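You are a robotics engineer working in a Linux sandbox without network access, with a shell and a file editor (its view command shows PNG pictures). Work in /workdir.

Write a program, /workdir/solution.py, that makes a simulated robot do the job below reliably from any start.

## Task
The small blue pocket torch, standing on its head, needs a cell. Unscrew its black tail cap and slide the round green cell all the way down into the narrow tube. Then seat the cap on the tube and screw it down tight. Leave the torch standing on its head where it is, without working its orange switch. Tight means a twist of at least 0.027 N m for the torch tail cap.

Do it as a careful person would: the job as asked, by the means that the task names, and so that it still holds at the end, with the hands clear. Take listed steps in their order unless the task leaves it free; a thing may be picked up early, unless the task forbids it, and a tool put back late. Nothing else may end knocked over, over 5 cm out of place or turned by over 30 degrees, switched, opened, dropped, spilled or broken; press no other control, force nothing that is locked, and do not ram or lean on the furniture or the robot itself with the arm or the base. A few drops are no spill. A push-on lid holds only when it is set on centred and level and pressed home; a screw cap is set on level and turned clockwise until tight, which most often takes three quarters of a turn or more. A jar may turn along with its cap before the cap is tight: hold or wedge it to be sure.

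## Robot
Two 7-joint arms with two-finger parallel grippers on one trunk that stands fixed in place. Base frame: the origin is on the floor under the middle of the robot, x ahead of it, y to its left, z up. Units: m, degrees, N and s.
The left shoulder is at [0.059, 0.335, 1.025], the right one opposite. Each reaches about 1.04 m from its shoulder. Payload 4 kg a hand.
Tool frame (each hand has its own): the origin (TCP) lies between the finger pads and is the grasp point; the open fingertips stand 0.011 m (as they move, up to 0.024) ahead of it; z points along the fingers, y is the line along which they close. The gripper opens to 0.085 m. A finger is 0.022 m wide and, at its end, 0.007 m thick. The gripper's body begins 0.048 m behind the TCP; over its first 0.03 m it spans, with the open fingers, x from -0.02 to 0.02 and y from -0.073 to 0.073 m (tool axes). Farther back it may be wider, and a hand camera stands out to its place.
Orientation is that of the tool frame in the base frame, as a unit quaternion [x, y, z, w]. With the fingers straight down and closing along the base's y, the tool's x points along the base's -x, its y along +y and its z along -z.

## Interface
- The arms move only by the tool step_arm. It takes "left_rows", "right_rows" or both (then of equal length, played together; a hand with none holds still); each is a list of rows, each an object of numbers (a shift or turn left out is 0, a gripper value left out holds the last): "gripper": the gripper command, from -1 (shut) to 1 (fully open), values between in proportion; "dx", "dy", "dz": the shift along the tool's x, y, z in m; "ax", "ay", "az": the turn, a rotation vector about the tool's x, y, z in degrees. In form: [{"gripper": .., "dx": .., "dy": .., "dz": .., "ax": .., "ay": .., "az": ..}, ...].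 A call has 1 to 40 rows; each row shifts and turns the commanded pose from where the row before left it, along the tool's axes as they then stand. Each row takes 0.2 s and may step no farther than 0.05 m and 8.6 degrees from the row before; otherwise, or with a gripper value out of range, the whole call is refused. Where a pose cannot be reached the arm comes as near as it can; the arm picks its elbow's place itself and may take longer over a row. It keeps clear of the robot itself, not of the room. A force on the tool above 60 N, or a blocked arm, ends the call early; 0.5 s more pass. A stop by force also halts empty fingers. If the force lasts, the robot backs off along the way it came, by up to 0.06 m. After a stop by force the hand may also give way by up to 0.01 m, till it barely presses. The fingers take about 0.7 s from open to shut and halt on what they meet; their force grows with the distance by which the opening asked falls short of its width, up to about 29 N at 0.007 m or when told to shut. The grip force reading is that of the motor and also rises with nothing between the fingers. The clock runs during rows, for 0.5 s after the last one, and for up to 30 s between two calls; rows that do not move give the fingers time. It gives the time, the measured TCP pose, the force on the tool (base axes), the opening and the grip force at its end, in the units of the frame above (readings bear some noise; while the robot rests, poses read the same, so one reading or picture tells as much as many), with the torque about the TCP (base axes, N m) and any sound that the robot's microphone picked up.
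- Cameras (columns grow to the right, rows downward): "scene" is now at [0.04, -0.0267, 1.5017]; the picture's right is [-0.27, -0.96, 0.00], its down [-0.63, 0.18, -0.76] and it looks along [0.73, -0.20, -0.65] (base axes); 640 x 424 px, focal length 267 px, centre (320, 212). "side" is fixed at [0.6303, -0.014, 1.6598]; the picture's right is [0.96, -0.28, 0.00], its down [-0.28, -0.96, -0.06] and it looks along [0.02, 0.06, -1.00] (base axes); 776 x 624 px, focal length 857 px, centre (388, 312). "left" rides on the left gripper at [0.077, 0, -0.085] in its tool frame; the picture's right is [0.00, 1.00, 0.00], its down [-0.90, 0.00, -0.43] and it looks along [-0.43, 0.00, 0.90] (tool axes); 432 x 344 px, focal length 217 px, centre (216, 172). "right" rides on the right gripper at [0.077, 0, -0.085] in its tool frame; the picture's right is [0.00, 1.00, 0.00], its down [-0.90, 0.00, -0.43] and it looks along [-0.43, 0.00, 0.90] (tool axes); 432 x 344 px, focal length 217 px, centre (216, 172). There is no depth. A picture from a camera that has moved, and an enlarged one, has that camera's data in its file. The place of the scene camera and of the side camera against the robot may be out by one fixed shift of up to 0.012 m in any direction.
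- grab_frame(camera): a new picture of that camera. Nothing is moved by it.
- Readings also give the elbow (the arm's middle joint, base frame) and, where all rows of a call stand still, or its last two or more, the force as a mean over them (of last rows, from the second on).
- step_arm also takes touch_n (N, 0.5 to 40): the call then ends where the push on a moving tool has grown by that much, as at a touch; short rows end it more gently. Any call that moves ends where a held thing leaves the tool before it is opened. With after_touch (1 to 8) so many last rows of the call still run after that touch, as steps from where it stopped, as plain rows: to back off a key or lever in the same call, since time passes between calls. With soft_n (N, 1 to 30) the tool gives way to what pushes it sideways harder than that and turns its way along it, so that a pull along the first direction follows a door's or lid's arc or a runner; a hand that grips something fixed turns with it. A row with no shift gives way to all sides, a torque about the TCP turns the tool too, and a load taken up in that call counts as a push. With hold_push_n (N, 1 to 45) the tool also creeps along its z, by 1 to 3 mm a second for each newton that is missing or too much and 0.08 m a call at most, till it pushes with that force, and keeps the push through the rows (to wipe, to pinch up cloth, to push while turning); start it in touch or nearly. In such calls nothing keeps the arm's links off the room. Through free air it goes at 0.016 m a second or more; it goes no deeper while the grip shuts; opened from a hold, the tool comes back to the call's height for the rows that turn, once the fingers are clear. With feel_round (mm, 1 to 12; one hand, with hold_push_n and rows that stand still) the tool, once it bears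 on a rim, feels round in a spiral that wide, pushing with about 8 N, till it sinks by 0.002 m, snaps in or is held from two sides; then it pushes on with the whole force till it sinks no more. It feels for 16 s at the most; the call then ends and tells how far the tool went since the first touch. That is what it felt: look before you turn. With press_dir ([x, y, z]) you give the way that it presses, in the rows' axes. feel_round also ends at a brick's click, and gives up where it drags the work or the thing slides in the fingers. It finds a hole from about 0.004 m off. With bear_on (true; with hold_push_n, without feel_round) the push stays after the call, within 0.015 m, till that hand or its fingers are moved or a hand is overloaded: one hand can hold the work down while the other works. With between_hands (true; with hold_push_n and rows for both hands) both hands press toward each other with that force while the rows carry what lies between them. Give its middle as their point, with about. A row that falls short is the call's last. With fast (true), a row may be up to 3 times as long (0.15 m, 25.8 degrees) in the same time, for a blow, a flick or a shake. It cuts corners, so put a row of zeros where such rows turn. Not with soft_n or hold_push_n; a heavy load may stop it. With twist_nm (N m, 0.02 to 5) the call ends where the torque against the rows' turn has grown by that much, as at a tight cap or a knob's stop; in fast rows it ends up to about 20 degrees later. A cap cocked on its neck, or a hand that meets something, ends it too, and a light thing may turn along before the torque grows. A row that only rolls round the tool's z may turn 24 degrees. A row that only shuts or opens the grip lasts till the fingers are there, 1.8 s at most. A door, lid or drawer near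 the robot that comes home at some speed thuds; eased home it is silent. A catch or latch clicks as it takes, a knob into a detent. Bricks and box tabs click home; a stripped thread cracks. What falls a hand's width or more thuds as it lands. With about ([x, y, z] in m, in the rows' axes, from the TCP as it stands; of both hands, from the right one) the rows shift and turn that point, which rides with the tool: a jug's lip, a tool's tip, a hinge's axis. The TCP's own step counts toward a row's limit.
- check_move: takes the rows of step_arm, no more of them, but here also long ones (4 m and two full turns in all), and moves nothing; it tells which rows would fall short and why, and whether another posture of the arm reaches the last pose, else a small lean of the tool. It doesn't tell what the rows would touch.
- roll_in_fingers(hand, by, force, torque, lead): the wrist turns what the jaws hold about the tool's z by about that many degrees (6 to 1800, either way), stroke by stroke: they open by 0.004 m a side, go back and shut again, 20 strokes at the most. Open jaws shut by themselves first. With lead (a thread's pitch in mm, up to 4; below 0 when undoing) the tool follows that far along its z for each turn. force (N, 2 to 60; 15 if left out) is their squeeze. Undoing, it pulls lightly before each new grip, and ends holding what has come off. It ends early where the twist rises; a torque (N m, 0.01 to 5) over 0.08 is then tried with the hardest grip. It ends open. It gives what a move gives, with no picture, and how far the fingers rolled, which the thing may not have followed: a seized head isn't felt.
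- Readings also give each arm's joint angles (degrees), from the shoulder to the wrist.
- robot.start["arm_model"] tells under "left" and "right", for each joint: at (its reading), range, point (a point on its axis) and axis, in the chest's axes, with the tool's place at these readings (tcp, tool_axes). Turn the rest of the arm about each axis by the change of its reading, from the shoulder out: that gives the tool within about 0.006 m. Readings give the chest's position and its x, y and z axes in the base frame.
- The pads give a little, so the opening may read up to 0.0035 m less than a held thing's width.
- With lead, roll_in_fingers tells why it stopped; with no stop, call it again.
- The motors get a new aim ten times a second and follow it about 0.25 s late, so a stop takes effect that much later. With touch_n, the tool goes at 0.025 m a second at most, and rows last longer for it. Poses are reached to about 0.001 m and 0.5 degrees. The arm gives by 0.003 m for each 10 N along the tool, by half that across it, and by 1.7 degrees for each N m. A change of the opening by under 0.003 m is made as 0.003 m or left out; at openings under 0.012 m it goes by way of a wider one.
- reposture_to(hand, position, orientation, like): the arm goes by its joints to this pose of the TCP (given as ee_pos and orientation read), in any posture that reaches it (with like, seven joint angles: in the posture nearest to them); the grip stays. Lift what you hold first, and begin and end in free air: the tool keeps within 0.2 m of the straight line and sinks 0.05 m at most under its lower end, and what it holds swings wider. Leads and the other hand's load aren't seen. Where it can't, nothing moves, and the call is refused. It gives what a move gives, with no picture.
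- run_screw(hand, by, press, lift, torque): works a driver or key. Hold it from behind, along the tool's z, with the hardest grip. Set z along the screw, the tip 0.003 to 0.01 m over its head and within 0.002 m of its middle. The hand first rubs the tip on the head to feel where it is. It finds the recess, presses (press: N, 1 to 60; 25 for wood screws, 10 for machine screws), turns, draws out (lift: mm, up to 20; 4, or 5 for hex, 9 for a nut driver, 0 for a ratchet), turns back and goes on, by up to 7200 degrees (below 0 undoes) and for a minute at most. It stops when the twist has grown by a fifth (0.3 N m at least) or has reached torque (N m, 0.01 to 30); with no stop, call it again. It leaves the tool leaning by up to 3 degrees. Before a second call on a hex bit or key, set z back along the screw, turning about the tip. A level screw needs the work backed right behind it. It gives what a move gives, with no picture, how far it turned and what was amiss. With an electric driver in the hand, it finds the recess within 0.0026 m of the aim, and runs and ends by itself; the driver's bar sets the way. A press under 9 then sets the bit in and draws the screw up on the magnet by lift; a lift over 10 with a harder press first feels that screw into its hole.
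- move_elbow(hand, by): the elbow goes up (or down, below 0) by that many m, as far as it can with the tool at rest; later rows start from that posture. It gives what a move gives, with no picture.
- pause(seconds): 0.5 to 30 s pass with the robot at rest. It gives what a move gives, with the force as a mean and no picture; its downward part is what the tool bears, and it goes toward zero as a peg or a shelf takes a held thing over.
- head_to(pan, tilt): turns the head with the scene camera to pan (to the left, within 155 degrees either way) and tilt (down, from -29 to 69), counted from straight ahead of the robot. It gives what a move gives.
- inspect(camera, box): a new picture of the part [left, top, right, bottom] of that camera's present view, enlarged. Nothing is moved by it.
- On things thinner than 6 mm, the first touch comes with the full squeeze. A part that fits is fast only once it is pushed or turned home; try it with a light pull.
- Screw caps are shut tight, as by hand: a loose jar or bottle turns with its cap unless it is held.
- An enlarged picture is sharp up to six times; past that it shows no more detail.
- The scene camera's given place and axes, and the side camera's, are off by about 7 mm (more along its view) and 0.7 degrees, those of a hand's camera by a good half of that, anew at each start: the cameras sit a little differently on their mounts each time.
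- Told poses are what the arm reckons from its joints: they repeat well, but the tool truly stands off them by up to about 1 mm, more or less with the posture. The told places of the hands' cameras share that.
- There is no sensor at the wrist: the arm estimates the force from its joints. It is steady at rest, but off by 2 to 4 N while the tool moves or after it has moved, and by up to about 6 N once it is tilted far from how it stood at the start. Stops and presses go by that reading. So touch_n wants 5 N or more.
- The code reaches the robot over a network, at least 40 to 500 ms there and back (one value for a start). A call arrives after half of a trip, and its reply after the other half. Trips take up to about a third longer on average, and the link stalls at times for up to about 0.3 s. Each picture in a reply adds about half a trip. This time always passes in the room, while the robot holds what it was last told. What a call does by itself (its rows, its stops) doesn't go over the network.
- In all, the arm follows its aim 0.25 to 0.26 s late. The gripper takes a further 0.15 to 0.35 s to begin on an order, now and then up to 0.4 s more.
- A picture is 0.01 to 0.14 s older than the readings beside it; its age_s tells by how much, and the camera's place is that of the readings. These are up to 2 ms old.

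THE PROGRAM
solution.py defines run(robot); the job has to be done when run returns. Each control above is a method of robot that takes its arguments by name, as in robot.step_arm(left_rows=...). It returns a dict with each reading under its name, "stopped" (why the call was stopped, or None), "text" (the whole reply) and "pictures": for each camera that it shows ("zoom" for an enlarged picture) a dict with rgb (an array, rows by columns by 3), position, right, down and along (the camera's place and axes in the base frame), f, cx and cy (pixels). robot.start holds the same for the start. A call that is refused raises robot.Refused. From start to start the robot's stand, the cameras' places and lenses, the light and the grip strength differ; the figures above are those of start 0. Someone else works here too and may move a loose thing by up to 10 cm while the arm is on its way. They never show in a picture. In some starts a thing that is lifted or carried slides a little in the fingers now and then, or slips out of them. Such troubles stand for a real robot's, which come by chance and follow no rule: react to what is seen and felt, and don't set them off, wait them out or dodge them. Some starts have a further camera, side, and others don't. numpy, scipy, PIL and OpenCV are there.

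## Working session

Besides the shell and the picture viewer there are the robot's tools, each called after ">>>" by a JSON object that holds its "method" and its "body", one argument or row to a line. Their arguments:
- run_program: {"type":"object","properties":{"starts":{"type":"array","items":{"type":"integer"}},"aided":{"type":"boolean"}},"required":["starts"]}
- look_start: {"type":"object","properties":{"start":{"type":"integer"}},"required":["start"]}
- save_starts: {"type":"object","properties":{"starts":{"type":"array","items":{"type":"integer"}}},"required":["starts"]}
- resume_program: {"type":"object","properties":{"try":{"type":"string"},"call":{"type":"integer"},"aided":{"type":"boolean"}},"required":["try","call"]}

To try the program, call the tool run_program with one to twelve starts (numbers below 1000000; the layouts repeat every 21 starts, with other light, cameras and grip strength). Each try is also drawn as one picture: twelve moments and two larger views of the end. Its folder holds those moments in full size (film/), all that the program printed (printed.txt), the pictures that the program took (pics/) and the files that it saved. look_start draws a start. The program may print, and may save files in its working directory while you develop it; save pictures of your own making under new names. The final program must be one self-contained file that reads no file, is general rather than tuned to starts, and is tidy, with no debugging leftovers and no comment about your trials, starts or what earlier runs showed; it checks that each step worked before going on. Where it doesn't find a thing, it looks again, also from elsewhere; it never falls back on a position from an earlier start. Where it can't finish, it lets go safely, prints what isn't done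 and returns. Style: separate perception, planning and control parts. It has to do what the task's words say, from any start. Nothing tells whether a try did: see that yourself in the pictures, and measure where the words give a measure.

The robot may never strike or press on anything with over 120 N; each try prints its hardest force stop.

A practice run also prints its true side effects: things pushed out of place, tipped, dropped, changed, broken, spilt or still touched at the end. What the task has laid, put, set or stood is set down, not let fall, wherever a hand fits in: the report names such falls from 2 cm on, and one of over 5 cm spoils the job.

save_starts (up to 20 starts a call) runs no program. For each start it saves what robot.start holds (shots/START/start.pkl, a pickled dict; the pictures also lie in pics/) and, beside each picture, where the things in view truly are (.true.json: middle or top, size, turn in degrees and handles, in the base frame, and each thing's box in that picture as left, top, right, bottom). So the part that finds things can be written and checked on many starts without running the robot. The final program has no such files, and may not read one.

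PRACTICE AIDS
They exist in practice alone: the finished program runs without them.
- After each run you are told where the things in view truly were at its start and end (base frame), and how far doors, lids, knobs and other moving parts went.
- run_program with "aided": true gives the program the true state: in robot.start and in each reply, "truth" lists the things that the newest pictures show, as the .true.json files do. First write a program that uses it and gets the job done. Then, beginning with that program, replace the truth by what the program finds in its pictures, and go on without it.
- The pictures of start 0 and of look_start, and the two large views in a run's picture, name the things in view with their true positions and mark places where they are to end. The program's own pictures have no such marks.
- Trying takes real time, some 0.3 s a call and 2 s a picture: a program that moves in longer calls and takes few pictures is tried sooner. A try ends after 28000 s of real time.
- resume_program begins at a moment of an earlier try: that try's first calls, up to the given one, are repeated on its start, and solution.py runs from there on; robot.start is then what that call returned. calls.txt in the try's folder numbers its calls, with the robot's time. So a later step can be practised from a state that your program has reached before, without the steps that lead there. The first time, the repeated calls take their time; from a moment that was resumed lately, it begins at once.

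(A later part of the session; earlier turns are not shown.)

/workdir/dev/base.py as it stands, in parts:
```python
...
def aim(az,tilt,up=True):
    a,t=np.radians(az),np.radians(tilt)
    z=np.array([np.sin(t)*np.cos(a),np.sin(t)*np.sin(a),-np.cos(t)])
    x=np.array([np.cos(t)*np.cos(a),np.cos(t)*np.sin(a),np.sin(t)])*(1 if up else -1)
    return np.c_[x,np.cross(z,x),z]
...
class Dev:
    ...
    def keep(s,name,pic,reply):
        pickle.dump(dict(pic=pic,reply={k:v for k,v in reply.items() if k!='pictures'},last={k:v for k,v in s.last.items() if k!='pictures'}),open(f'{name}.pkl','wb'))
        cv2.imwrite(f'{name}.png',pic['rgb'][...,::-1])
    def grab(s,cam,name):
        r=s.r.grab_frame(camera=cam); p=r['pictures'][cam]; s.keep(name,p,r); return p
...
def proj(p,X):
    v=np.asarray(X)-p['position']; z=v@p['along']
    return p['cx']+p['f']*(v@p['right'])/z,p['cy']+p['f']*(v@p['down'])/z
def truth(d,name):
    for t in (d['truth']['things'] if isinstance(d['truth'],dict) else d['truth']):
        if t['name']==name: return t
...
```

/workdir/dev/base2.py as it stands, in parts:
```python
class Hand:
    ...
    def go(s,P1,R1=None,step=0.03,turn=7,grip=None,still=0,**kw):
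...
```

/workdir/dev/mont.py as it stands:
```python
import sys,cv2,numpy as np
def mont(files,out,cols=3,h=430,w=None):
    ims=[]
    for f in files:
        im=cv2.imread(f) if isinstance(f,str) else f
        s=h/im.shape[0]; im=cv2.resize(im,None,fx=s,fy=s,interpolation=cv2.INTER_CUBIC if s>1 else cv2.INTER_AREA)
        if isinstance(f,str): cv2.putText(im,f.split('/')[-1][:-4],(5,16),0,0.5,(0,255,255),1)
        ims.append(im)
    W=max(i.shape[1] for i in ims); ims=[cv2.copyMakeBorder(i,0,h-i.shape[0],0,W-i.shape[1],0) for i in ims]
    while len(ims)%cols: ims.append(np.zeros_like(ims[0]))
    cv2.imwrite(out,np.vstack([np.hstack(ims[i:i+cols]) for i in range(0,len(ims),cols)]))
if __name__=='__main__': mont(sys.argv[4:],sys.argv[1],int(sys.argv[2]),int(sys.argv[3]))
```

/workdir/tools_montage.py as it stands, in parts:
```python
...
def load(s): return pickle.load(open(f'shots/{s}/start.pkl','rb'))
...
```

```bash
cd /workdir; cat > dev/e10.py <<'E'
def view(H,X,az,tilt,dist,name,half):
    R=aim(az,tilt); al=R@np.array([-0.43,0,0.9028]); P=X-al*dist-R@np.array([0.077,0,-0.085])
    H.go(P,R,still=2); p=H.D.r.grab_frame(camera=H.h)['pictures'][H.h] if half is None else None
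    if half is None: H.D.keep(name,p,{}); return
    r=H.D.r.inspect(camera=H.h,box=[216-half,172-half,216+half,172+half]); H.D.keep(name,r['pictures']['zoom'],r)
def fingers(H,name):
    r=H.D.r.inspect(camera=H.h,box=[106,140,326,300]); H.D.keep(name,r['pictures']['zoom'],r)
def run(robot):
    D=Dev(robot); Lh=Hand(D,'left'); Rh=Hand(D,'right')
    T=np.array(truth(robot.start,'pocket torch')['centre']); C=np.array(truth(robot.start,'rechargeable cell')['centre']); X=T+[0,0,0.008]
    D.last=robot.head_to(pan=3,tilt=46); D.grab('scene','scene')
    r=robot.inspect(camera='scene',box=[200,132,440,292]); D.keep('scenezoom',r['pictures']['zoom'],r)
    home=(Rh.P,Rh.R)
    Rh.go(Rh.P+[0.02,0,0],aim(80,10))
    view(Rh,(T+C)/2,30,30,0.36,'survey',None); fingers(Rh,'f_right')
    view(Rh,C,80,40,0.2,'cell0',40)
    for k,(az,t) in enumerate([(80,40),(20,28),(-30,45),(20,70),(85,75)]): view(Rh,X,az,t,0.22,f'right{k}',55)
    Rh.go(Rh.P+[-0.1,-0.1,0.15],aim(60,30))
    Lh.go(Lh.P+[0.02,0,0],aim(-80,10))
    for k,(az,t) in enumerate([(-20,30),(-90,40),(-10,70),(-70,80),(-70,95)]):
        view(Lh,X,az,t,0.22,f'left{k}',55)
        if k==3: fingers(Lh,'f_left')
    print(truth(D.last,'pocket torch'))
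E
cat dev/base.py dev/base2.py dev/e10.py > solution.py
```

```text
(no output)
```

>>> {"method": "run_program", "body": {
  "starts": [0,1,2,4,5],
  "aided": true
}}

```text
start 0: the program ran to its end; ended at 49 s after 32 calls; force stops 0; side effects: none; picture: runs/017_start0/film.png
truly, at the start (base frame, m): pocket torch middle [0.73, 0.1, 0.798], turned -90.0 degrees; rechargeable cell middle [0.71, -0.05, 0.767], turned 90.0 degrees; pocket torch tube top [0.73, 0.1, 0.79], turned -90.0 degrees; torch tail cap middle [0.73, 0.1, 0.844], turned -90.0 degrees; pocket torch switch middle [0.715, 0.1, 0.802], slid to -0.0 (shut 0.0, open 0.006)
truly, at the end (base frame, m): pocket torch middle [0.73, 0.1, 0.798], turned -90.0 degrees; rechargeable cell middle [0.71, -0.05, 0.767], turned 90.0 degrees; pocket torch tube top [0.73, 0.1, 0.79], turned -90.0 degrees; pocket torch switch middle [0.715, 0.1, 0.802], slid to -0.0 (shut 0.0, open 0.006); torch tail cap middle [0.73, 0.1, 0.844], turned -90.0 degrees; treble knob middle [0.899, 0.152, 0.771], turned to 50.0 degrees (shut -135.0, open 135.0); bass knob middle [0.904, 0.133, 0.771], turned to -0.0 degrees (shut -135.0, open 135.0); volume knob middle [0.908, 0.114, 0.771], turned to 70.0 degrees (shut 0.0, open 270.0); amplifier middle [0.957, 0.145, 0.77], turned 102.0 degrees; phone middle [0.951, 0.036, 0.764], turned -78.0 degrees; amplifier power plug middle [1.013, 0.181, 0.77], turned 102.0 degrees; torch reflector middle [0.961, -0.157, 0.777], turned -58.0 degrees; cell tester middle [0.96, 0.455, 0.776], turned -90.0 degrees; stylus middle [0.87, -0.301, 0.764], turned 75.0 degrees; red clip jaw middle [0.98, -0.079, 0.767], turned to -0.0 degrees (shut 0.0, open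 14.0); black lamp wire middle [0.989, -0.137, 0.782]
truly, parts that move: pocket torch switch slides from 0 (shut) to 6 (open) mm: -0 at the start, -0 to -0 on the way, -0 at the end; volume knob turns from 0 (shut) to 270 (open) degrees: 70 at the start, 70 to 70 on the way, 70 at the end; bass knob turns from -135 (shut) to 135 (open) degrees: -0 at the start, -0 to -0 on the way, -0 at the end; treble knob turns from -135 (shut) to 135 (open) degrees: 50 at the start, 50 to 50 on the way, 50 at the end; red clip jaw turns from 0 (shut) to 14 (open) degrees: -0 at the start, -0 to -0 on the way, -0 at the end
   STOP stopped in row 4 (left hand): the arm was blocked (forearm on something outside); the commanded pose is now the measured one
{'name': 'pocket torch', 'centre': [0.73, 0.1, 0.798], 'size': [0.035, 0.035, 0.076], 'yaw': -90.0, 'tilt': 0, 'foot_top_z': [0.76, 0.836]}

start 1: the program ran to its end; ended at 52 s after 32 calls; force stops 0; side effects: none; picture: runs/017_start1/film.png
truly, at the start (base frame, m): pocket torch middle [0.68, 0.1, 0.798], turned -90.0 degrees; rechargeable cell middle [0.66, -0.05, 0.767], turned 90.0 degrees; pocket torch tube top [0.68, 0.1, 0.79], turned -90.0 degrees; torch tail cap middle [0.68, 0.1, 0.844], turned -90.0 degrees; pocket torch switch middle [0.665, 0.1, 0.802], slid to -0.0 (shut 0.0, open 0.006)
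truly, at the end (base frame, m): pocket torch middle [0.68, 0.1, 0.798], turned -90.0 degrees; rechargeable cell middle [0.66, -0.05, 0.767], turned 90.0 degrees; pocket torch tube top [0.68, 0.1, 0.79], turned -90.0 degrees; pocket torch switch middle [0.665, 0.1, 0.802], slid to -0.0 (shut 0.0, open 0.006); torch tail cap middle [0.68, 0.1, 0.844], turned -90.0 degrees; treble knob middle [0.849, 0.152, 0.771], turned to 50.0 degrees (shut -135.0, open 135.0); bass knob middle [0.854, 0.133, 0.771], turned to -0.0 degrees (shut -135.0, open 135.0); volume knob middle [0.858, 0.114, 0.771], turned to 70.0 degrees (shut 0.0, open 270.0); amplifier middle [0.907, 0.145, 0.77], turned 102.0 degrees; phone middle [0.901, 0.036, 0.764], turned -78.0 degrees; torch reflector middle [0.911, -0.157, 0.777], turned -58.0 degrees; stylus middle [0.82, -0.301, 0.764], turned 75.0 degrees; black lamp wire middle [0.939, -0.137, 0.782]; red clip jaw middle [0.93, -0.079, 0.767], turned to -0.0 degrees (shut 0.0, open 14.0); yellow lamp wire middle [0.945, -0.147, 0.779]; red clip middle [0.929, -0.079, 0.764], turned 164.0 degrees
truly, parts that move: pocket torch switch slides from 0 (shut) to 6 (open) mm: -0 at the start, -0 to -0 on the way, -0 at the end; volume knob turns from 0 (shut) to 270 (open) degrees: 70 at the start, 70 to 70 on the way, 70 at the end; bass knob turns from -135 (shut) to 135 (open) degrees: -0 at the start, -0 to -0 on the way, -0 at the end; treble knob turns from -135 (shut) to 135 (open) degrees: 50 at the start, 50 to 50 on the way, 50 at the end; red clip jaw turns from 0 (shut) to 14 (open) degrees: -0 at the start, -0 to -0 on the way, -0 at the end; small black clip jaw turns from 0 (shut) to 14 (open) degrees: -0 at the start, -0 to -0 on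 the way, -0 at the end
{'name': 'pocket torch', 'centre': [0.68, 0.1, 0.798], 'size': [0.035, 0.035, 0.076], 'yaw': -90.0, 'tilt': 0, 'foot_top_z': [0.76, 0.836]}

start 2: the program ran to its end; ended at 47 s after 32 calls; force stops 0; side effects: none; picture: runs/017_start2/film.png
truly, at the start (base frame, m): pocket torch middle [0.73, 0.05, 0.798], turned -90.0 degrees; rechargeable cell middle [0.71, -0.1, 0.767], turned 90.0 degrees; pocket torch tube top [0.73, 0.05, 0.79], turned -90.0 degrees; torch tail cap middle [0.73, 0.05, 0.844], turned -90.0 degrees
truly, at the end (base frame, m): pocket torch middle [0.73, 0.05, 0.798], turned -90.0 degrees; rechargeable cell middle [0.71, -0.1, 0.767], turned 90.0 degrees; pocket torch tube top [0.73, 0.05, 0.79], turned -90.0 degrees; pocket torch switch middle [0.715, 0.05, 0.802], slid to -0.0 (shut 0.0, open 0.006); torch tail cap middle [0.73, 0.05, 0.844], turned -90.0 degrees; treble knob middle [0.899, 0.102, 0.771], turned to 50.0 degrees (shut -135.0, open 135.0); bass knob middle [0.904, 0.083, 0.771], turned to -0.0 degrees (shut -135.0, open 135.0); volume knob middle [0.908, 0.064, 0.771], turned to 70.0 degrees (shut 0.0, open 270.0); amplifier middle [0.957, 0.095, 0.77], turned 102.0 degrees; phone middle [0.951, -0.014, 0.764], turned -78.0 degrees; stylus middle [0.87, -0.351, 0.764], turned 75.0 degrees; torch reflector middle [0.961, -0.207, 0.777], turned -58.0 degrees; cell tester middle [0.96, 0.405, 0.776], turned -90.0 degrees; black lamp wire middle [0.989, -0.187, 0.782]; cell tester sliding contact middle [0.94, 0.445, 0.79], slid to 0.0 (shut 0.0, open 0.012); red clip jaw middle [0.98, -0.129, 0.767], turned to -0.0 degrees (shut 0.0, open 14.0)
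truly, parts that move: pocket torch switch slides from 0 (shut) to 6 (open) mm: -0 at the start, -0 to -0 on the way, -0 at the end; volume knob turns from 0 (shut) to 270 (open) degrees: 70 at the start, 70 to 70 on the way, 70 at the end; bass knob turns from -135 (shut) to 135 (open) degrees: -0 at the start, -0 to -0 on the way, -0 at the end; treble knob turns from -135 (shut) to 135 (open) degrees: 50 at the start, 50 to 50 on the way, 50 at the end; red clip jaw turns from 0 (shut) to 14 (open) degrees: -0 at the start, -0 to -0 on the way, -0 at the end; small black clip jaw turns from 0 (shut) to 14 (open) degrees: -0 at the start, -0 to -0 on the way, -0 at the end; cell tester sliding contact slides from 0 (shut) to 12 (open) mm: 0 at the start, 0 to 0 on the way, 0 at the end
   STOP stopped in row 5 (left hand): the arm was blocked; the commanded pose is now the measured one
{'name': 'pocket torch', 'centre': [0.73, 0.05, 0.798], 'size': [0.035, 0.035, 0.076], 'yaw': -90.0, 'tilt': 0, 'foot_top_z': [0.76, 0.836]}

start 4: the program ran to its end; ended at 45 s after 32 calls; force stops 0; side effects: none; picture: runs/017_start4/film.png
truly, at the start (base frame, m): pocket torch middle [0.68, 0.1, 0.798], turned -90.0 degrees; rechargeable cell middle [0.66, -0.05, 0.767], turned 90.0 degrees; pocket torch tube top [0.68, 0.1, 0.79], turned -90.0 degrees; torch tail cap middle [0.68, 0.1, 0.844], turned -90.0 degrees; pocket torch switch middle [0.665, 0.1, 0.802], slid to -0.0 (shut 0.0, open 0.006); stylus middle [0.82, -0.301, 0.764], turned 75.0 degrees
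truly, at the end (base frame, m): pocket torch middle [0.68, 0.1, 0.798], turned -90.0 degrees; rechargeable cell middle [0.66, -0.05, 0.767], turned 90.0 degrees; pocket torch tube top [0.68, 0.1, 0.79], turned -90.0 degrees; pocket torch switch middle [0.665, 0.1, 0.802], slid to -0.0 (shut 0.0, open 0.006); torch tail cap middle [0.68, 0.1, 0.844], turned -90.0 degrees; treble knob middle [0.849, 0.152, 0.771], turned to 50.0 degrees (shut -135.0, open 135.0); bass knob middle [0.854, 0.133, 0.771], turned to -0.0 degrees (shut -135.0, open 135.0); volume knob middle [0.858, 0.114, 0.771], turned to 70.0 degrees (shut 0.0, open 270.0); amplifier middle [0.907, 0.145, 0.77], turned 102.0 degrees; phone middle [0.901, 0.036, 0.764], turned -78.0 degrees; torch reflector middle [0.911, -0.157, 0.777], turned -58.0 degrees; stylus middle [0.82, -0.301, 0.764], turned 75.0 degrees; black lamp wire middle [0.939, -0.137, 0.782]; red clip jaw middle [0.93, -0.079, 0.767], turned to -0.0 degrees (shut 0.0, open 14.0); red clip middle [0.929, -0.079, 0.764], turned 164.0 degrees; yellow lamp wire middle [0.945, -0.147, 0.779]
truly, parts that move: pocket torch switch slides from 0 (shut) to 6 (open) mm: -0 at the start, -0 to -0 on the way, -0 at the end; volume knob turns from 0 (shut) to 270 (open) degrees: 70 at the start, 70 to 70 on the way, 70 at the end; bass knob turns from -135 (shut) to 135 (open) degrees: -0 at the start, -0 to -0 on the way, -0 at the end; treble knob turns from -135 (shut) to 135 (open) degrees: 50 at the start, 50 to 50 on the way, 50 at the end; red clip jaw turns from 0 (shut) to 14 (open) degrees: -0 at the start, -0 to -0 on the way, -0 at the end; small black clip jaw turns from 0 (shut) to 14 (open) degrees: -0 at the start, -0 to -0 on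 the way, -0 at the end
   STOP stopped in row 5 (left hand): the arm was blocked (hand on something outside); the commanded pose is now the measured one
{'name': 'pocket torch', 'centre': [0.68, 0.1, 0.798], 'size': [0.035, 0.035, 0.076], 'yaw': -90.0, 'tilt': 0, 'foot_top_z': [0.76, 0.836]}

start 5: the program ran to its end; ended at 47 s after 32 calls; force stops 0; side effects: none; picture: runs/017_start5/film.png
truly, at the start (base frame, m): pocket torch middle [0.73, 0.05, 0.798], turned -90.0 degrees; rechargeable cell middle [0.71, -0.1, 0.767], turned 90.0 degrees; pocket torch tube top [0.73, 0.05, 0.79], turned -90.0 degrees; torch tail cap middle [0.73, 0.05, 0.844], turned -90.0 degrees; pocket torch switch middle [0.715, 0.05, 0.802], slid to -0.0 (shut 0.0, open 0.006)
truly, at the end (base frame, m): pocket torch middle [0.73, 0.05, 0.798], turned -90.0 degrees; rechargeable cell middle [0.71, -0.1, 0.767], turned 90.0 degrees; pocket torch tube top [0.73, 0.05, 0.79], turned -90.0 degrees; pocket torch switch middle [0.715, 0.05, 0.802], slid to -0.0 (shut 0.0, open 0.006); torch tail cap middle [0.73, 0.05, 0.844], turned -90.0 degrees; treble knob middle [0.899, 0.102, 0.771], turned to 50.0 degrees (shut -135.0, open 135.0); bass knob middle [0.904, 0.083, 0.771], turned to -0.0 degrees (shut -135.0, open 135.0); volume knob middle [0.908, 0.064, 0.771], turned to 70.0 degrees (shut 0.0, open 270.0); amplifier middle [0.957, 0.095, 0.77], turned 103.0 degrees; phone middle [0.951, -0.013, 0.764], turned -78.0 degrees; amplifier power plug middle [1.013, 0.131, 0.77], turned 103.0 degrees; cell tester middle [0.96, 0.405, 0.776], turned -90.0 degrees; cell tester sliding contact middle [0.94, 0.445, 0.79], slid to 0.0 (shut 0.0, open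 0.012); black test lead middle [1.05, 0.004, 0.765]; red clip middle [0.979, -0.129, 0.764], turned 164.0 degrees; red clip jaw middle [0.98, -0.128, 0.767], turned to -0.0 degrees (shut 0.0, open 14.0)
truly, parts that move: pocket torch switch slides from 0 (shut) to 6 (open) mm: -0 at the start, -0 to -0 on the way, -0 at the end; volume knob turns from 0 (shut) to 270 (open) degrees: 70 at the start, 70 to 70 on the way, 70 at the end; bass knob turns from -135 (shut) to 135 (open) degrees: -0 at the start, -0 to -0 on the way, -0 at the end; treble knob turns from -135 (shut) to 135 (open) degrees: 50 at the start, 50 to 50 on the way, 50 at the end; red clip jaw turns from 0 (shut) to 14 (open) degrees: -0 at the start, -0 to -0 on the way, -0 at the end; small black clip jaw turns from 0 (shut) to 14 (open) degrees: -0 at the start, -0 to -0 on the way, -0 at the end; cell tester sliding contact slides from 0 (shut) to 12 (open) mm: 0 at the start, 0 to 0 on the way, 0 at the end
   STOP stopped in row 5 (left hand): the arm was blocked; the commanded pose is now the measured one
{'name': 'pocket torch', 'centre': [0.73, 0.05, 0.798], 'size': [0.035, 0.035, 0.076], 'yaw': -90.0, 'tilt': 0, 'foot_top_z': [0.76, 0.836]}
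```

```bash
cd /workdir/runs/017_start1; python ../../dev/mont.py ../../viz/m.png 4 400 scenezoom.png survey.png f_right.png f_left.png cell0.png right0.png right1.png right3.png right4.png left1.png left3.png left4.png
```

```text
(no output)
```

View /workdir/viz/m.png

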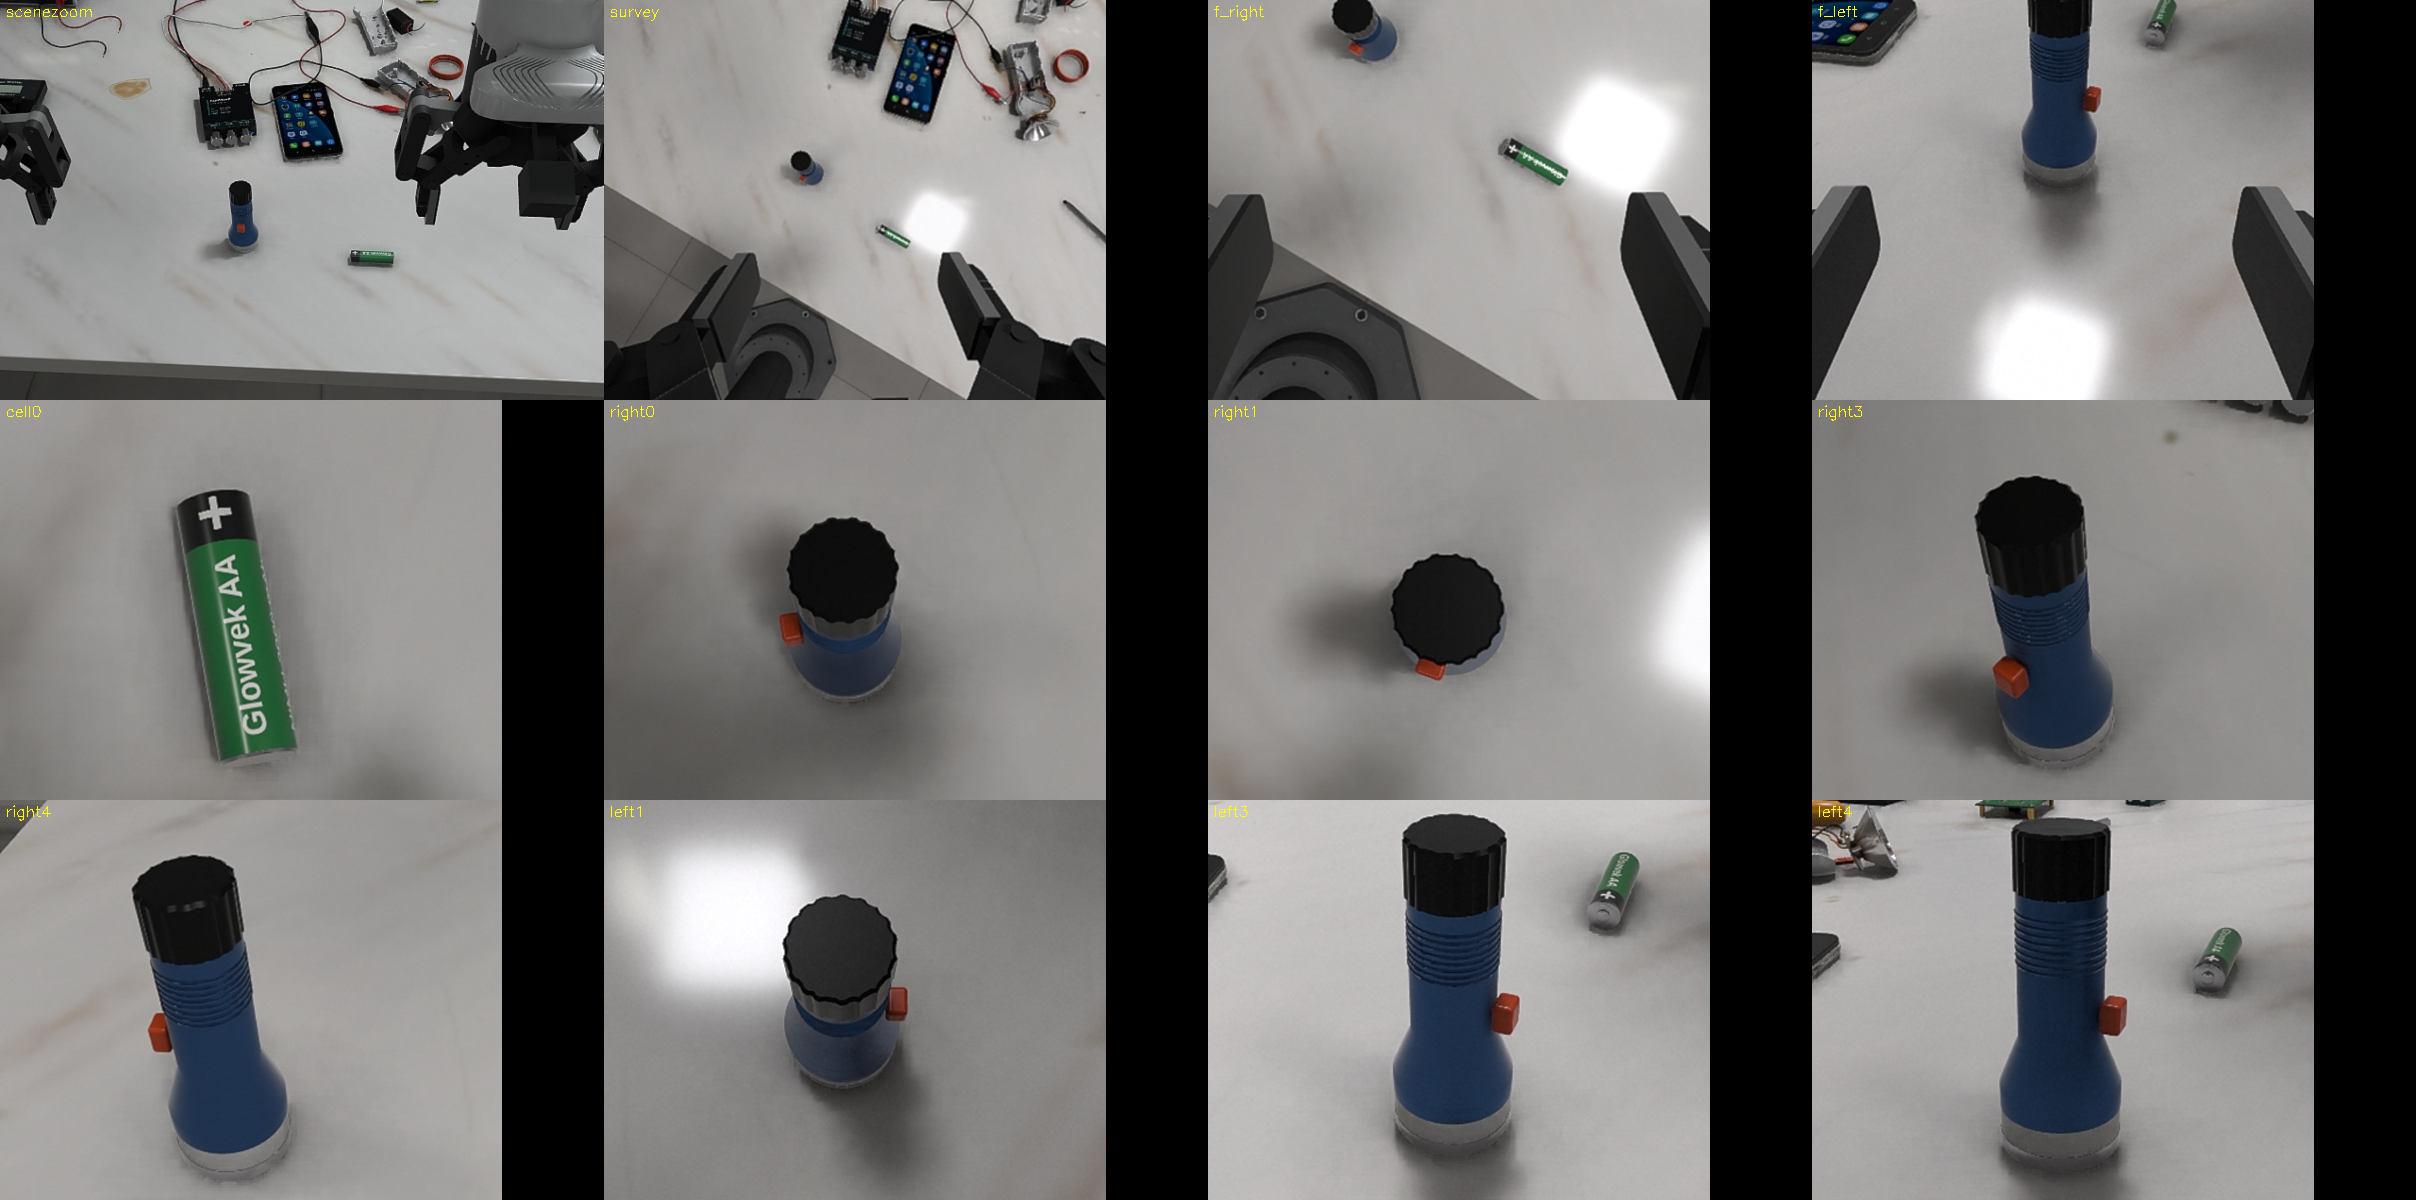

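```bash
mkdir -p /workdir/src; cd /workdir; cat > src/p0_head.py <<'E'
"""Put a cell into a pocket torch that stands on its head.

The left hand steadies the barrel. The right hand unscrews the tail cap, parks it, lowers the
cell into the tube, and screws the cap back on. Lengths are in metres and angles in degrees.
"""
from collections import namedtuple
from itertools import product

import cv2
import numpy as np
from scipy.spatial.transform import Rotation

UP = np.array([0.0, 0.0, 1.0])

E
cat > src/p1_geom.py <<'E'
# ---------------------------------------------------------------------------------------------
# Shapes of the parts and of the robot's hands
# ---------------------------------------------------------------------------------------------

TORCH_PROFILE = ((0.007, 0.0170), (0.018, 0.0170), (0.034, 0.0118), (0.076, 0.0118))
MOUTH_HEIGHT, BARREL_RADIUS, BORE_RADIUS = 0.076, 0.012, 0.0085
CAP_HEIGHT, CAP_RADIUS, THREAD_PITCH = 0.016, 0.0123, 0.002
CELL_LENGTH, CELL_RADIUS, CELL_BAND, CELL_PROUD = 0.050, 0.007, 0.008, 0.004

FULL_OPENING, FINGER_HALF_WIDTH, FINGER_THICKNESS, TIP_ROUNDING = 0.085, 0.011, 0.007, 0.003
CAMERA_PLACE = np.array([0.077, 0.0, -0.085])
CAMERA_AXES = np.array([[0, 1, 0], [-0.9026, 0, -0.4305], [-0.4305, 0, 0.9026]]).T

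# A round thing: its middle and the direction of the end that belongs on top.
Place = namedtuple("Place", "centre axis")


def unit(vector):
    return vector / np.maximum(np.linalg.norm(vector, axis=-1, keepdims=True), 1e-12)


def heading(yaw):
    return np.array([np.cos(np.radians(yaw)), np.sin(np.radians(yaw)), 0.0])


def yaw_of(vector):
    return np.degrees(np.arctan2(vector[1], vector[0]))


def wrapped(angle):
    return (angle + 180.0) % 360.0 - 180.0


def angle_between(a, b):
    return np.degrees(np.arccos(np.clip(unit(a) @ unit(b), -1.0, 1.0)))


def spokes(axis, angles):
    """Unit vectors at right angles to an axis."""
    first = unit(np.cross(axis, UP if abs(axis[2]) < 0.9 else np.array([1.0, 0.0, 0.0])))
    return np.outer(np.cos(angles), first) + np.outer(np.sin(angles), np.cross(axis, first))


E
cat > src/p2_vision.py <<'E'
# ---------------------------------------------------------------------------------------------
# Perception: pictures, colours and the fitting of outlines
# ---------------------------------------------------------------------------------------------

def ramp(value, low, high):
    return np.clip((value - low) / (high - low), 0.0, 1.0)


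def blue(rgb):
    r, g, b = np.moveaxis(rgb, -1, 0)
    return ramp((b - r) / (b + r + 0.05), 0.10, 0.35) * ramp((b - g) / (b + 0.03), 0.03, 0.2)


def green(rgb):
    r, g, b = np.moveaxis(rgb, -1, 0)
    return ramp((g - np.maximum(r, b)) / (g + 0.05), 0.06, 0.28)


def orange(rgb):
    r, g, b = np.moveaxis(rgb, -1, 0)
    return ramp((r - np.maximum(g, b)) / (r + 0.05), 0.2, 0.45)


def dark(rgb):
    return ramp(rgb.max(axis=-1), 0.6, 0.2)


def black(rgb):
    return dark(rgb) * (1 - blue(rgb)) * (1 - green(rgb))


def grey_finger(rgb):
    return ramp(rgb.max(axis=-1), 1.0, 0.4)


class View:
    """A picture, balanced so that the bench is white, with its camera's place and lens."""

    def __init__(self, picture, origin=None, axes=None):
        told = np.column_stack([picture["right"], picture["down"], picture["along"]])
        self.origin = np.array(picture["position"], float) if origin is None else origin
        self.axes = told if axes is None else axes
        self.focal, self.middle = picture["f"], np.array([picture["cx"], picture["cy"]]) - 0.5
        rgb = cv2.GaussianBlur(np.asarray(picture["rgb"], np.float32), (0, 0), 0.7)
        self.size = np.array(rgb.shape[1::-1])
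        pixels = rgb[::4, ::4].reshape(-1, 3)
        pixels = pixels[pixels.max(axis=1) < max(245.0, np.percentile(pixels, 60))]
        floor = pixels.min(axis=1)
        self.rgb = rgb / np.median(pixels[floor >= np.percentile(floor, 70)], axis=0)

    def depth(self, points):
        return (points - self.origin) @ self.axes[:, 2]

    def scale(self, point):
        """Pixels per metre at a point."""
        return self.focal / self.depth(point)

    def project(self, points):
        local = (points - self.origin) @ self.axes
        return self.middle + self.focal * local[..., :2] / np.maximum(local[..., 2:], 1e-3)

    def ray(self, pixels):
        flat = (np.asarray(pixels, float) - self.middle) / self.focal
        return flat @ self.axes[:, :2].T + self.axes[:, 2]

    def on_level(self, pixels, height):
        ray = self.ray(pixels)
        return self.origin + ray * (height - self.origin[2]) / np.minimum(ray[..., 2:], -1e-3)

    def inside(self, pixels, margin=0.0):
        return np.all((pixels >= margin) & (pixels <= self.size - 1 - margin), axis=-1)

    def sample(self, pixels):
        grid = np.asarray(pixels, np.float32).reshape(-1, pixels.shape[-2], 2)
        colours = cv2.remap(self.rgb, grid, None, cv2.INTER_LINEAR, borderMode=cv2.BORDER_REPLICATE)
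        return colours.reshape(*pixels.shape[:-1], 3)

    def colours_at(self, points):
        return self.sample(self.project(points))


# Points on an expected edge, the way it runs, the way out of its region and that region's colour.
Edge = namedtuple("Edge", "points tangents outward tint")


def side_edges(eye, start, start_radius, end, end_radius, tint, count=14):
    """The two flanks of a cone or cylinder."""
    axis = unit(end - start)
    slope = (end_radius - start_radius) / np.linalg.norm(end - start)
    height = (eye - start) @ axis
    across = eye - start - height * axis
    cosine = (start_radius + slope * height) / max(np.linalg.norm(across), 1e-9)
    if abs(cosine) > 0.9:
        return []
    edges, share = [], np.linspace(0.08, 0.92, count)[:, None]
    for sign in (1, -1):
        out = cosine * unit(across) + sign * np.sqrt(1 - cosine ** 2) * np.cross(axis, unit(across))
        a, b = start + start_radius * out, end + end_radius * out
        edges.append(Edge(a + share * (b - a), np.tile(unit(b - a), (count, 1)),
                          np.tile(out, (count, 1)), tint))
    return edges


def rim_edges(eye, centre, axis, radius, tint, half, outward=None, count=40):
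    """The near (half=1), far (-1) or whole (0) part of a circle."""
    out = spokes(axis, np.linspace(0, 2 * np.pi, count, endpoint=False))
    points = centre + radius * out
    if half:
        keep = half * np.sum(out * unit(eye - points), axis=1) > (0.12 if half > 0 else 0.0)
        out, points = out[keep], points[keep]
    way = out if outward is None else np.tile(outward, (len(out), 1))
    return [Edge(points, np.cross(axis, out), way * np.sign(radius), tint)] if len(out) else []


def cap_edges(place, eye):
    toward = place.axis * np.sign((eye - place.centre) @ place.axis)
    near, far = (place.centre + s * toward * (CAP_HEIGHT / 2 - 0.0002) for s in (1, -1))
    return (side_edges(eye, far, CAP_RADIUS, near, CAP_RADIUS, black, 10)
            + rim_edges(eye, near, toward, CAP_RADIUS - 0.0002, black, -1, count=48)
            + rim_edges(eye, far, toward, CAP_RADIUS - 0.0002, black, 1, -toward, count=48))


def body_edges(place, eye):
    """The blue body of the torch; its place is that of the mouth."""
    rings = [(place.centre + (h - MOUTH_HEIGHT) * place.axis, r) for h, r in TORCH_PROFILE]
    edges = rim_edges(eye, rings[0][0], place.axis, rings[0][1], blue, 1, -place.axis)
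    for low, high, count in zip(rings, rings[1:], (5, 8, 18)):
        edges += side_edges(eye, *low, *high, blue, count)
    return edges


def capped_torch_edges(place, eye):
    cap = Place(place.centre + CAP_HEIGHT / 2 * place.axis, place.axis)
    return body_edges(place, eye) + cap_edges(cap, eye)


def mouth_edges(place, eye):
    return (rim_edges(eye, place.centre, place.axis, BARREL_RADIUS, blue, -1, count=64)
            + rim_edges(eye, place.centre, place.axis, -BORE_RADIUS, blue, 0, count=64))


def cell_edges(place, eye):
    top, tip = (place.centre + s * place.axis * (CELL_LENGTH / 2 - 0.0005) for s in (1, -1))
    seam = tip + CELL_BAND * place.axis
    return (side_edges(eye, seam, CELL_RADIUS, top, CELL_RADIUS, green, 24)
            + side_edges(eye, tip, CELL_RADIUS, seam, CELL_RADIUS, black, 4)
            + rim_edges(eye, seam, place.axis, CELL_RADIUS, green, 1, -place.axis, 24)
            + rim_edges(eye, top, place.axis, CELL_RADIUS, green, 1, place.axis, 24)
            + rim_edges(eye, tip, place.axis, CELL_RADIUS, black, 1, -place.axis, 24))


def find_edge(view, edge, reach):
    """Search across an expected edge; gives its normals, the offsets in pixels and their worth."""
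    pixels = view.project(edge.points)
    along = unit(view.project(edge.points + 1e-4 * edge.tangents) - pixels)
    normals = along[:, ::-1] * [1, -1]
    normals *= np.sign(np.sum(normals * (view.project(edge.points + 1e-4 * edge.outward) - pixels),
                              axis=1, keepdims=True))
    half, pad = int(max(2.0, reach * view.scale(edge.points.mean(axis=0))) * 2), 6
    steps = np.arange(-half - pad, half + pad + 1) / 2
    line = pixels[:, None] + steps[None, :, None] * normals[:, None]
    colours = sum(view.sample(line + s * along[:, None]) for s in (-1, 0, 1)) / 3
    tint, at = edge.tint(colours), np.arange(pad, len(steps) - pad)
    change = np.linalg.norm(colours[:, 2:] - colours[:, :-2], axis=2)
    gate = np.clip(sum(tint[:, at - k] - tint[:, at + k] for k in (3, 4, 5, 6)) / 4, 0, 1)
    rows, best = np.arange(len(pixels)), np.argmax(change[:, at - 1] * gate, axis=1)
    near = at[best][:, None] + np.arange(-2, 3)
    strength = change[rows[:, None], near - 1] ** 2 + 1e-12
    offsets = np.sum(strength * steps[near], axis=1) / strength.sum(axis=1)
    return normals, offsets, ramp(gate[rows, best], 0.15, 0.5) * view.inside(pixels, 4)


def slides(*directions):
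    return [np.r_[direction, 0, 0, 0] for direction in directions]


def turns(*axes):
    """Turns, scaled to move a thing's ends about as far as a unit slide."""
    return [np.r_[0, 0, 0, 40.0 * np.asarray(axis)] for axis in axes]


ON_BENCH = slides(*np.eye(3)[:2])
ANYWHERE = slides(*np.eye(3))


def align(views, edges_of, place, freedom, reach=0.003):
    """Move a shape along the given freedoms until its edges lie on those in the pictures.

    Gives the place, the share of the outline that was matched and the turn that was made.
    """
    basis, turned = np.array(freedom, float).T, Rotation.identity()
    for width in np.geomspace(reach, 0.0006, 7):
        slopes, misses, worths = [], [], []
        for view in views:
            for edge in edges_of(place, view.origin):
                normals, offsets, worth = find_edge(view, edge, width)
                pixels, scale = view.project(edge.points), view.scale(edge.points)
                push = normals @ view.axes[:, :2].T - np.outer(
                    np.sum(normals * (pixels - view.middle), axis=1) / view.focal, view.axes[:, 2])
                slopes.append(np.hstack([push, np.cross(edge.points - place.centre, push)]) @ basis)
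                misses.append(offsets / scale)
                worths.append(worth)
        slopes, misses, worths = np.vstack(slopes), np.hstack(misses), np.hstack(worths)
        step = np.zeros(basis.shape[1])
        for _ in range(6):
            weights = worths / (1 + ((misses - slopes @ step) / (0.35 * width)) ** 2)
            normal = slopes.T @ (weights[:, None] * slopes) + 0.02 * np.eye(len(step))
            step = np.linalg.solve(normal, slopes.T @ (weights * misses))
        motion = basis @ step
        turn = Rotation.from_rotvec(motion[3:])
        place, turned = Place(place.centre + motion[:3], turn.apply(place.axis)), turn * turned
    tolerance = max(0.0005, 0.8 / min(view.scale(place.centre) for view in views))
    return place, float(np.mean(worths * (abs(misses - slopes @ step) < tolerance))), turned


E
cat > dev/lib.py <<'E'
import pickle,glob,sys,os,json
def _load(*parts):
    g={}
    exec(compile(''.join(open(f).read() for f in sorted(glob.glob('/workdir/src/p*.py')) if not parts or any(p in f for p in parts)),'src','exec'),g); return g
globals().update({k:v for k,v in _load().items() if not k.startswith('__')})
np.set_printoptions(precision=2,suppress=True,linewidth=200)
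def pic(f): return pickle.load(open(f,'rb'))['pic']
def overlay(view,edges,z=2,reach=None):
    im=cv2.resize((np.clip(view.rgb*200,0,255)).astype(np.uint8)[...,::-1],None,fx=z,fy=z,interpolation=cv2.INTER_CUBIC)
    for e in edges:
        n,o,w=find_edge(view,e,reach or 0.0006)
        for p,ww,oo in zip(view.project(e.points),w,o):
            q=(p+0.5)*z-0.5
            if np.abs(q).max()<1e4: cv2.circle(im,(int(q[0]*16),int(q[1]*16)),24,(0,255,255) if ww>0.5 else (0,0,255),-1,cv2.LINE_AA,4)
    return im
def tile(ims,cols,out='/workdir/viz/m.png'):
    H=max(i.shape[0] for i in ims);W=max(i.shape[1] for i in ims)
    ims=[cv2.copyMakeBorder(i,0,H-i.shape[0],0,W-i.shape[1],0) for i in ims]
    while len(ims)%cols: ims.append(np.zeros_like(ims[0]))
    cv2.imwrite(out,np.vstack([np.hstack(ims[i:i+cols]) for i in range(0,len(ims),cols)]))
E
cat > dev/c1.py <<'E'
from lib import *
T={0:(0.73,0.1),1:(0.68,0.1),2:(0.73,0.05),4:(0.68,0.1),5:(0.73,0.05)}
ims=[]
for n in ['right0','right1','right3','right4','left3','left4']:
    v=View(pic(f'/workdir/runs/017_start1/{n}.pkl')); P=Place(np.array([*T[1],0.836]),UP)
    P,q,_=align([v],capped_torch_edges,P,ANYWHERE,0.008); print(n,(P.centre-[*T[1],0.836])*1000,q)
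    ims.append(overlay(v,capped_torch_edges(P,v.origin))[:,200:664])
tile(ims,3)
E
cd dev; time python c1.py
```

```text
right0 [-4.28 -5.6   2.93] 0.5642709136009216
right1 [-4.78  1.05  1.84] 1.0
right3 [-5.12 -0.56 -1.25] 0.6331133246421814
right4 [-2.79 -5.12 -1.85] 0.7022863030433655
left3 [0.1  4.91 4.49] 0.6174201965332031
left4 [ 5.75 -6.08  2.14] 0.4905931055545807
real	0m1.286s
user	0m1.206s
sys	0m0.136s
```

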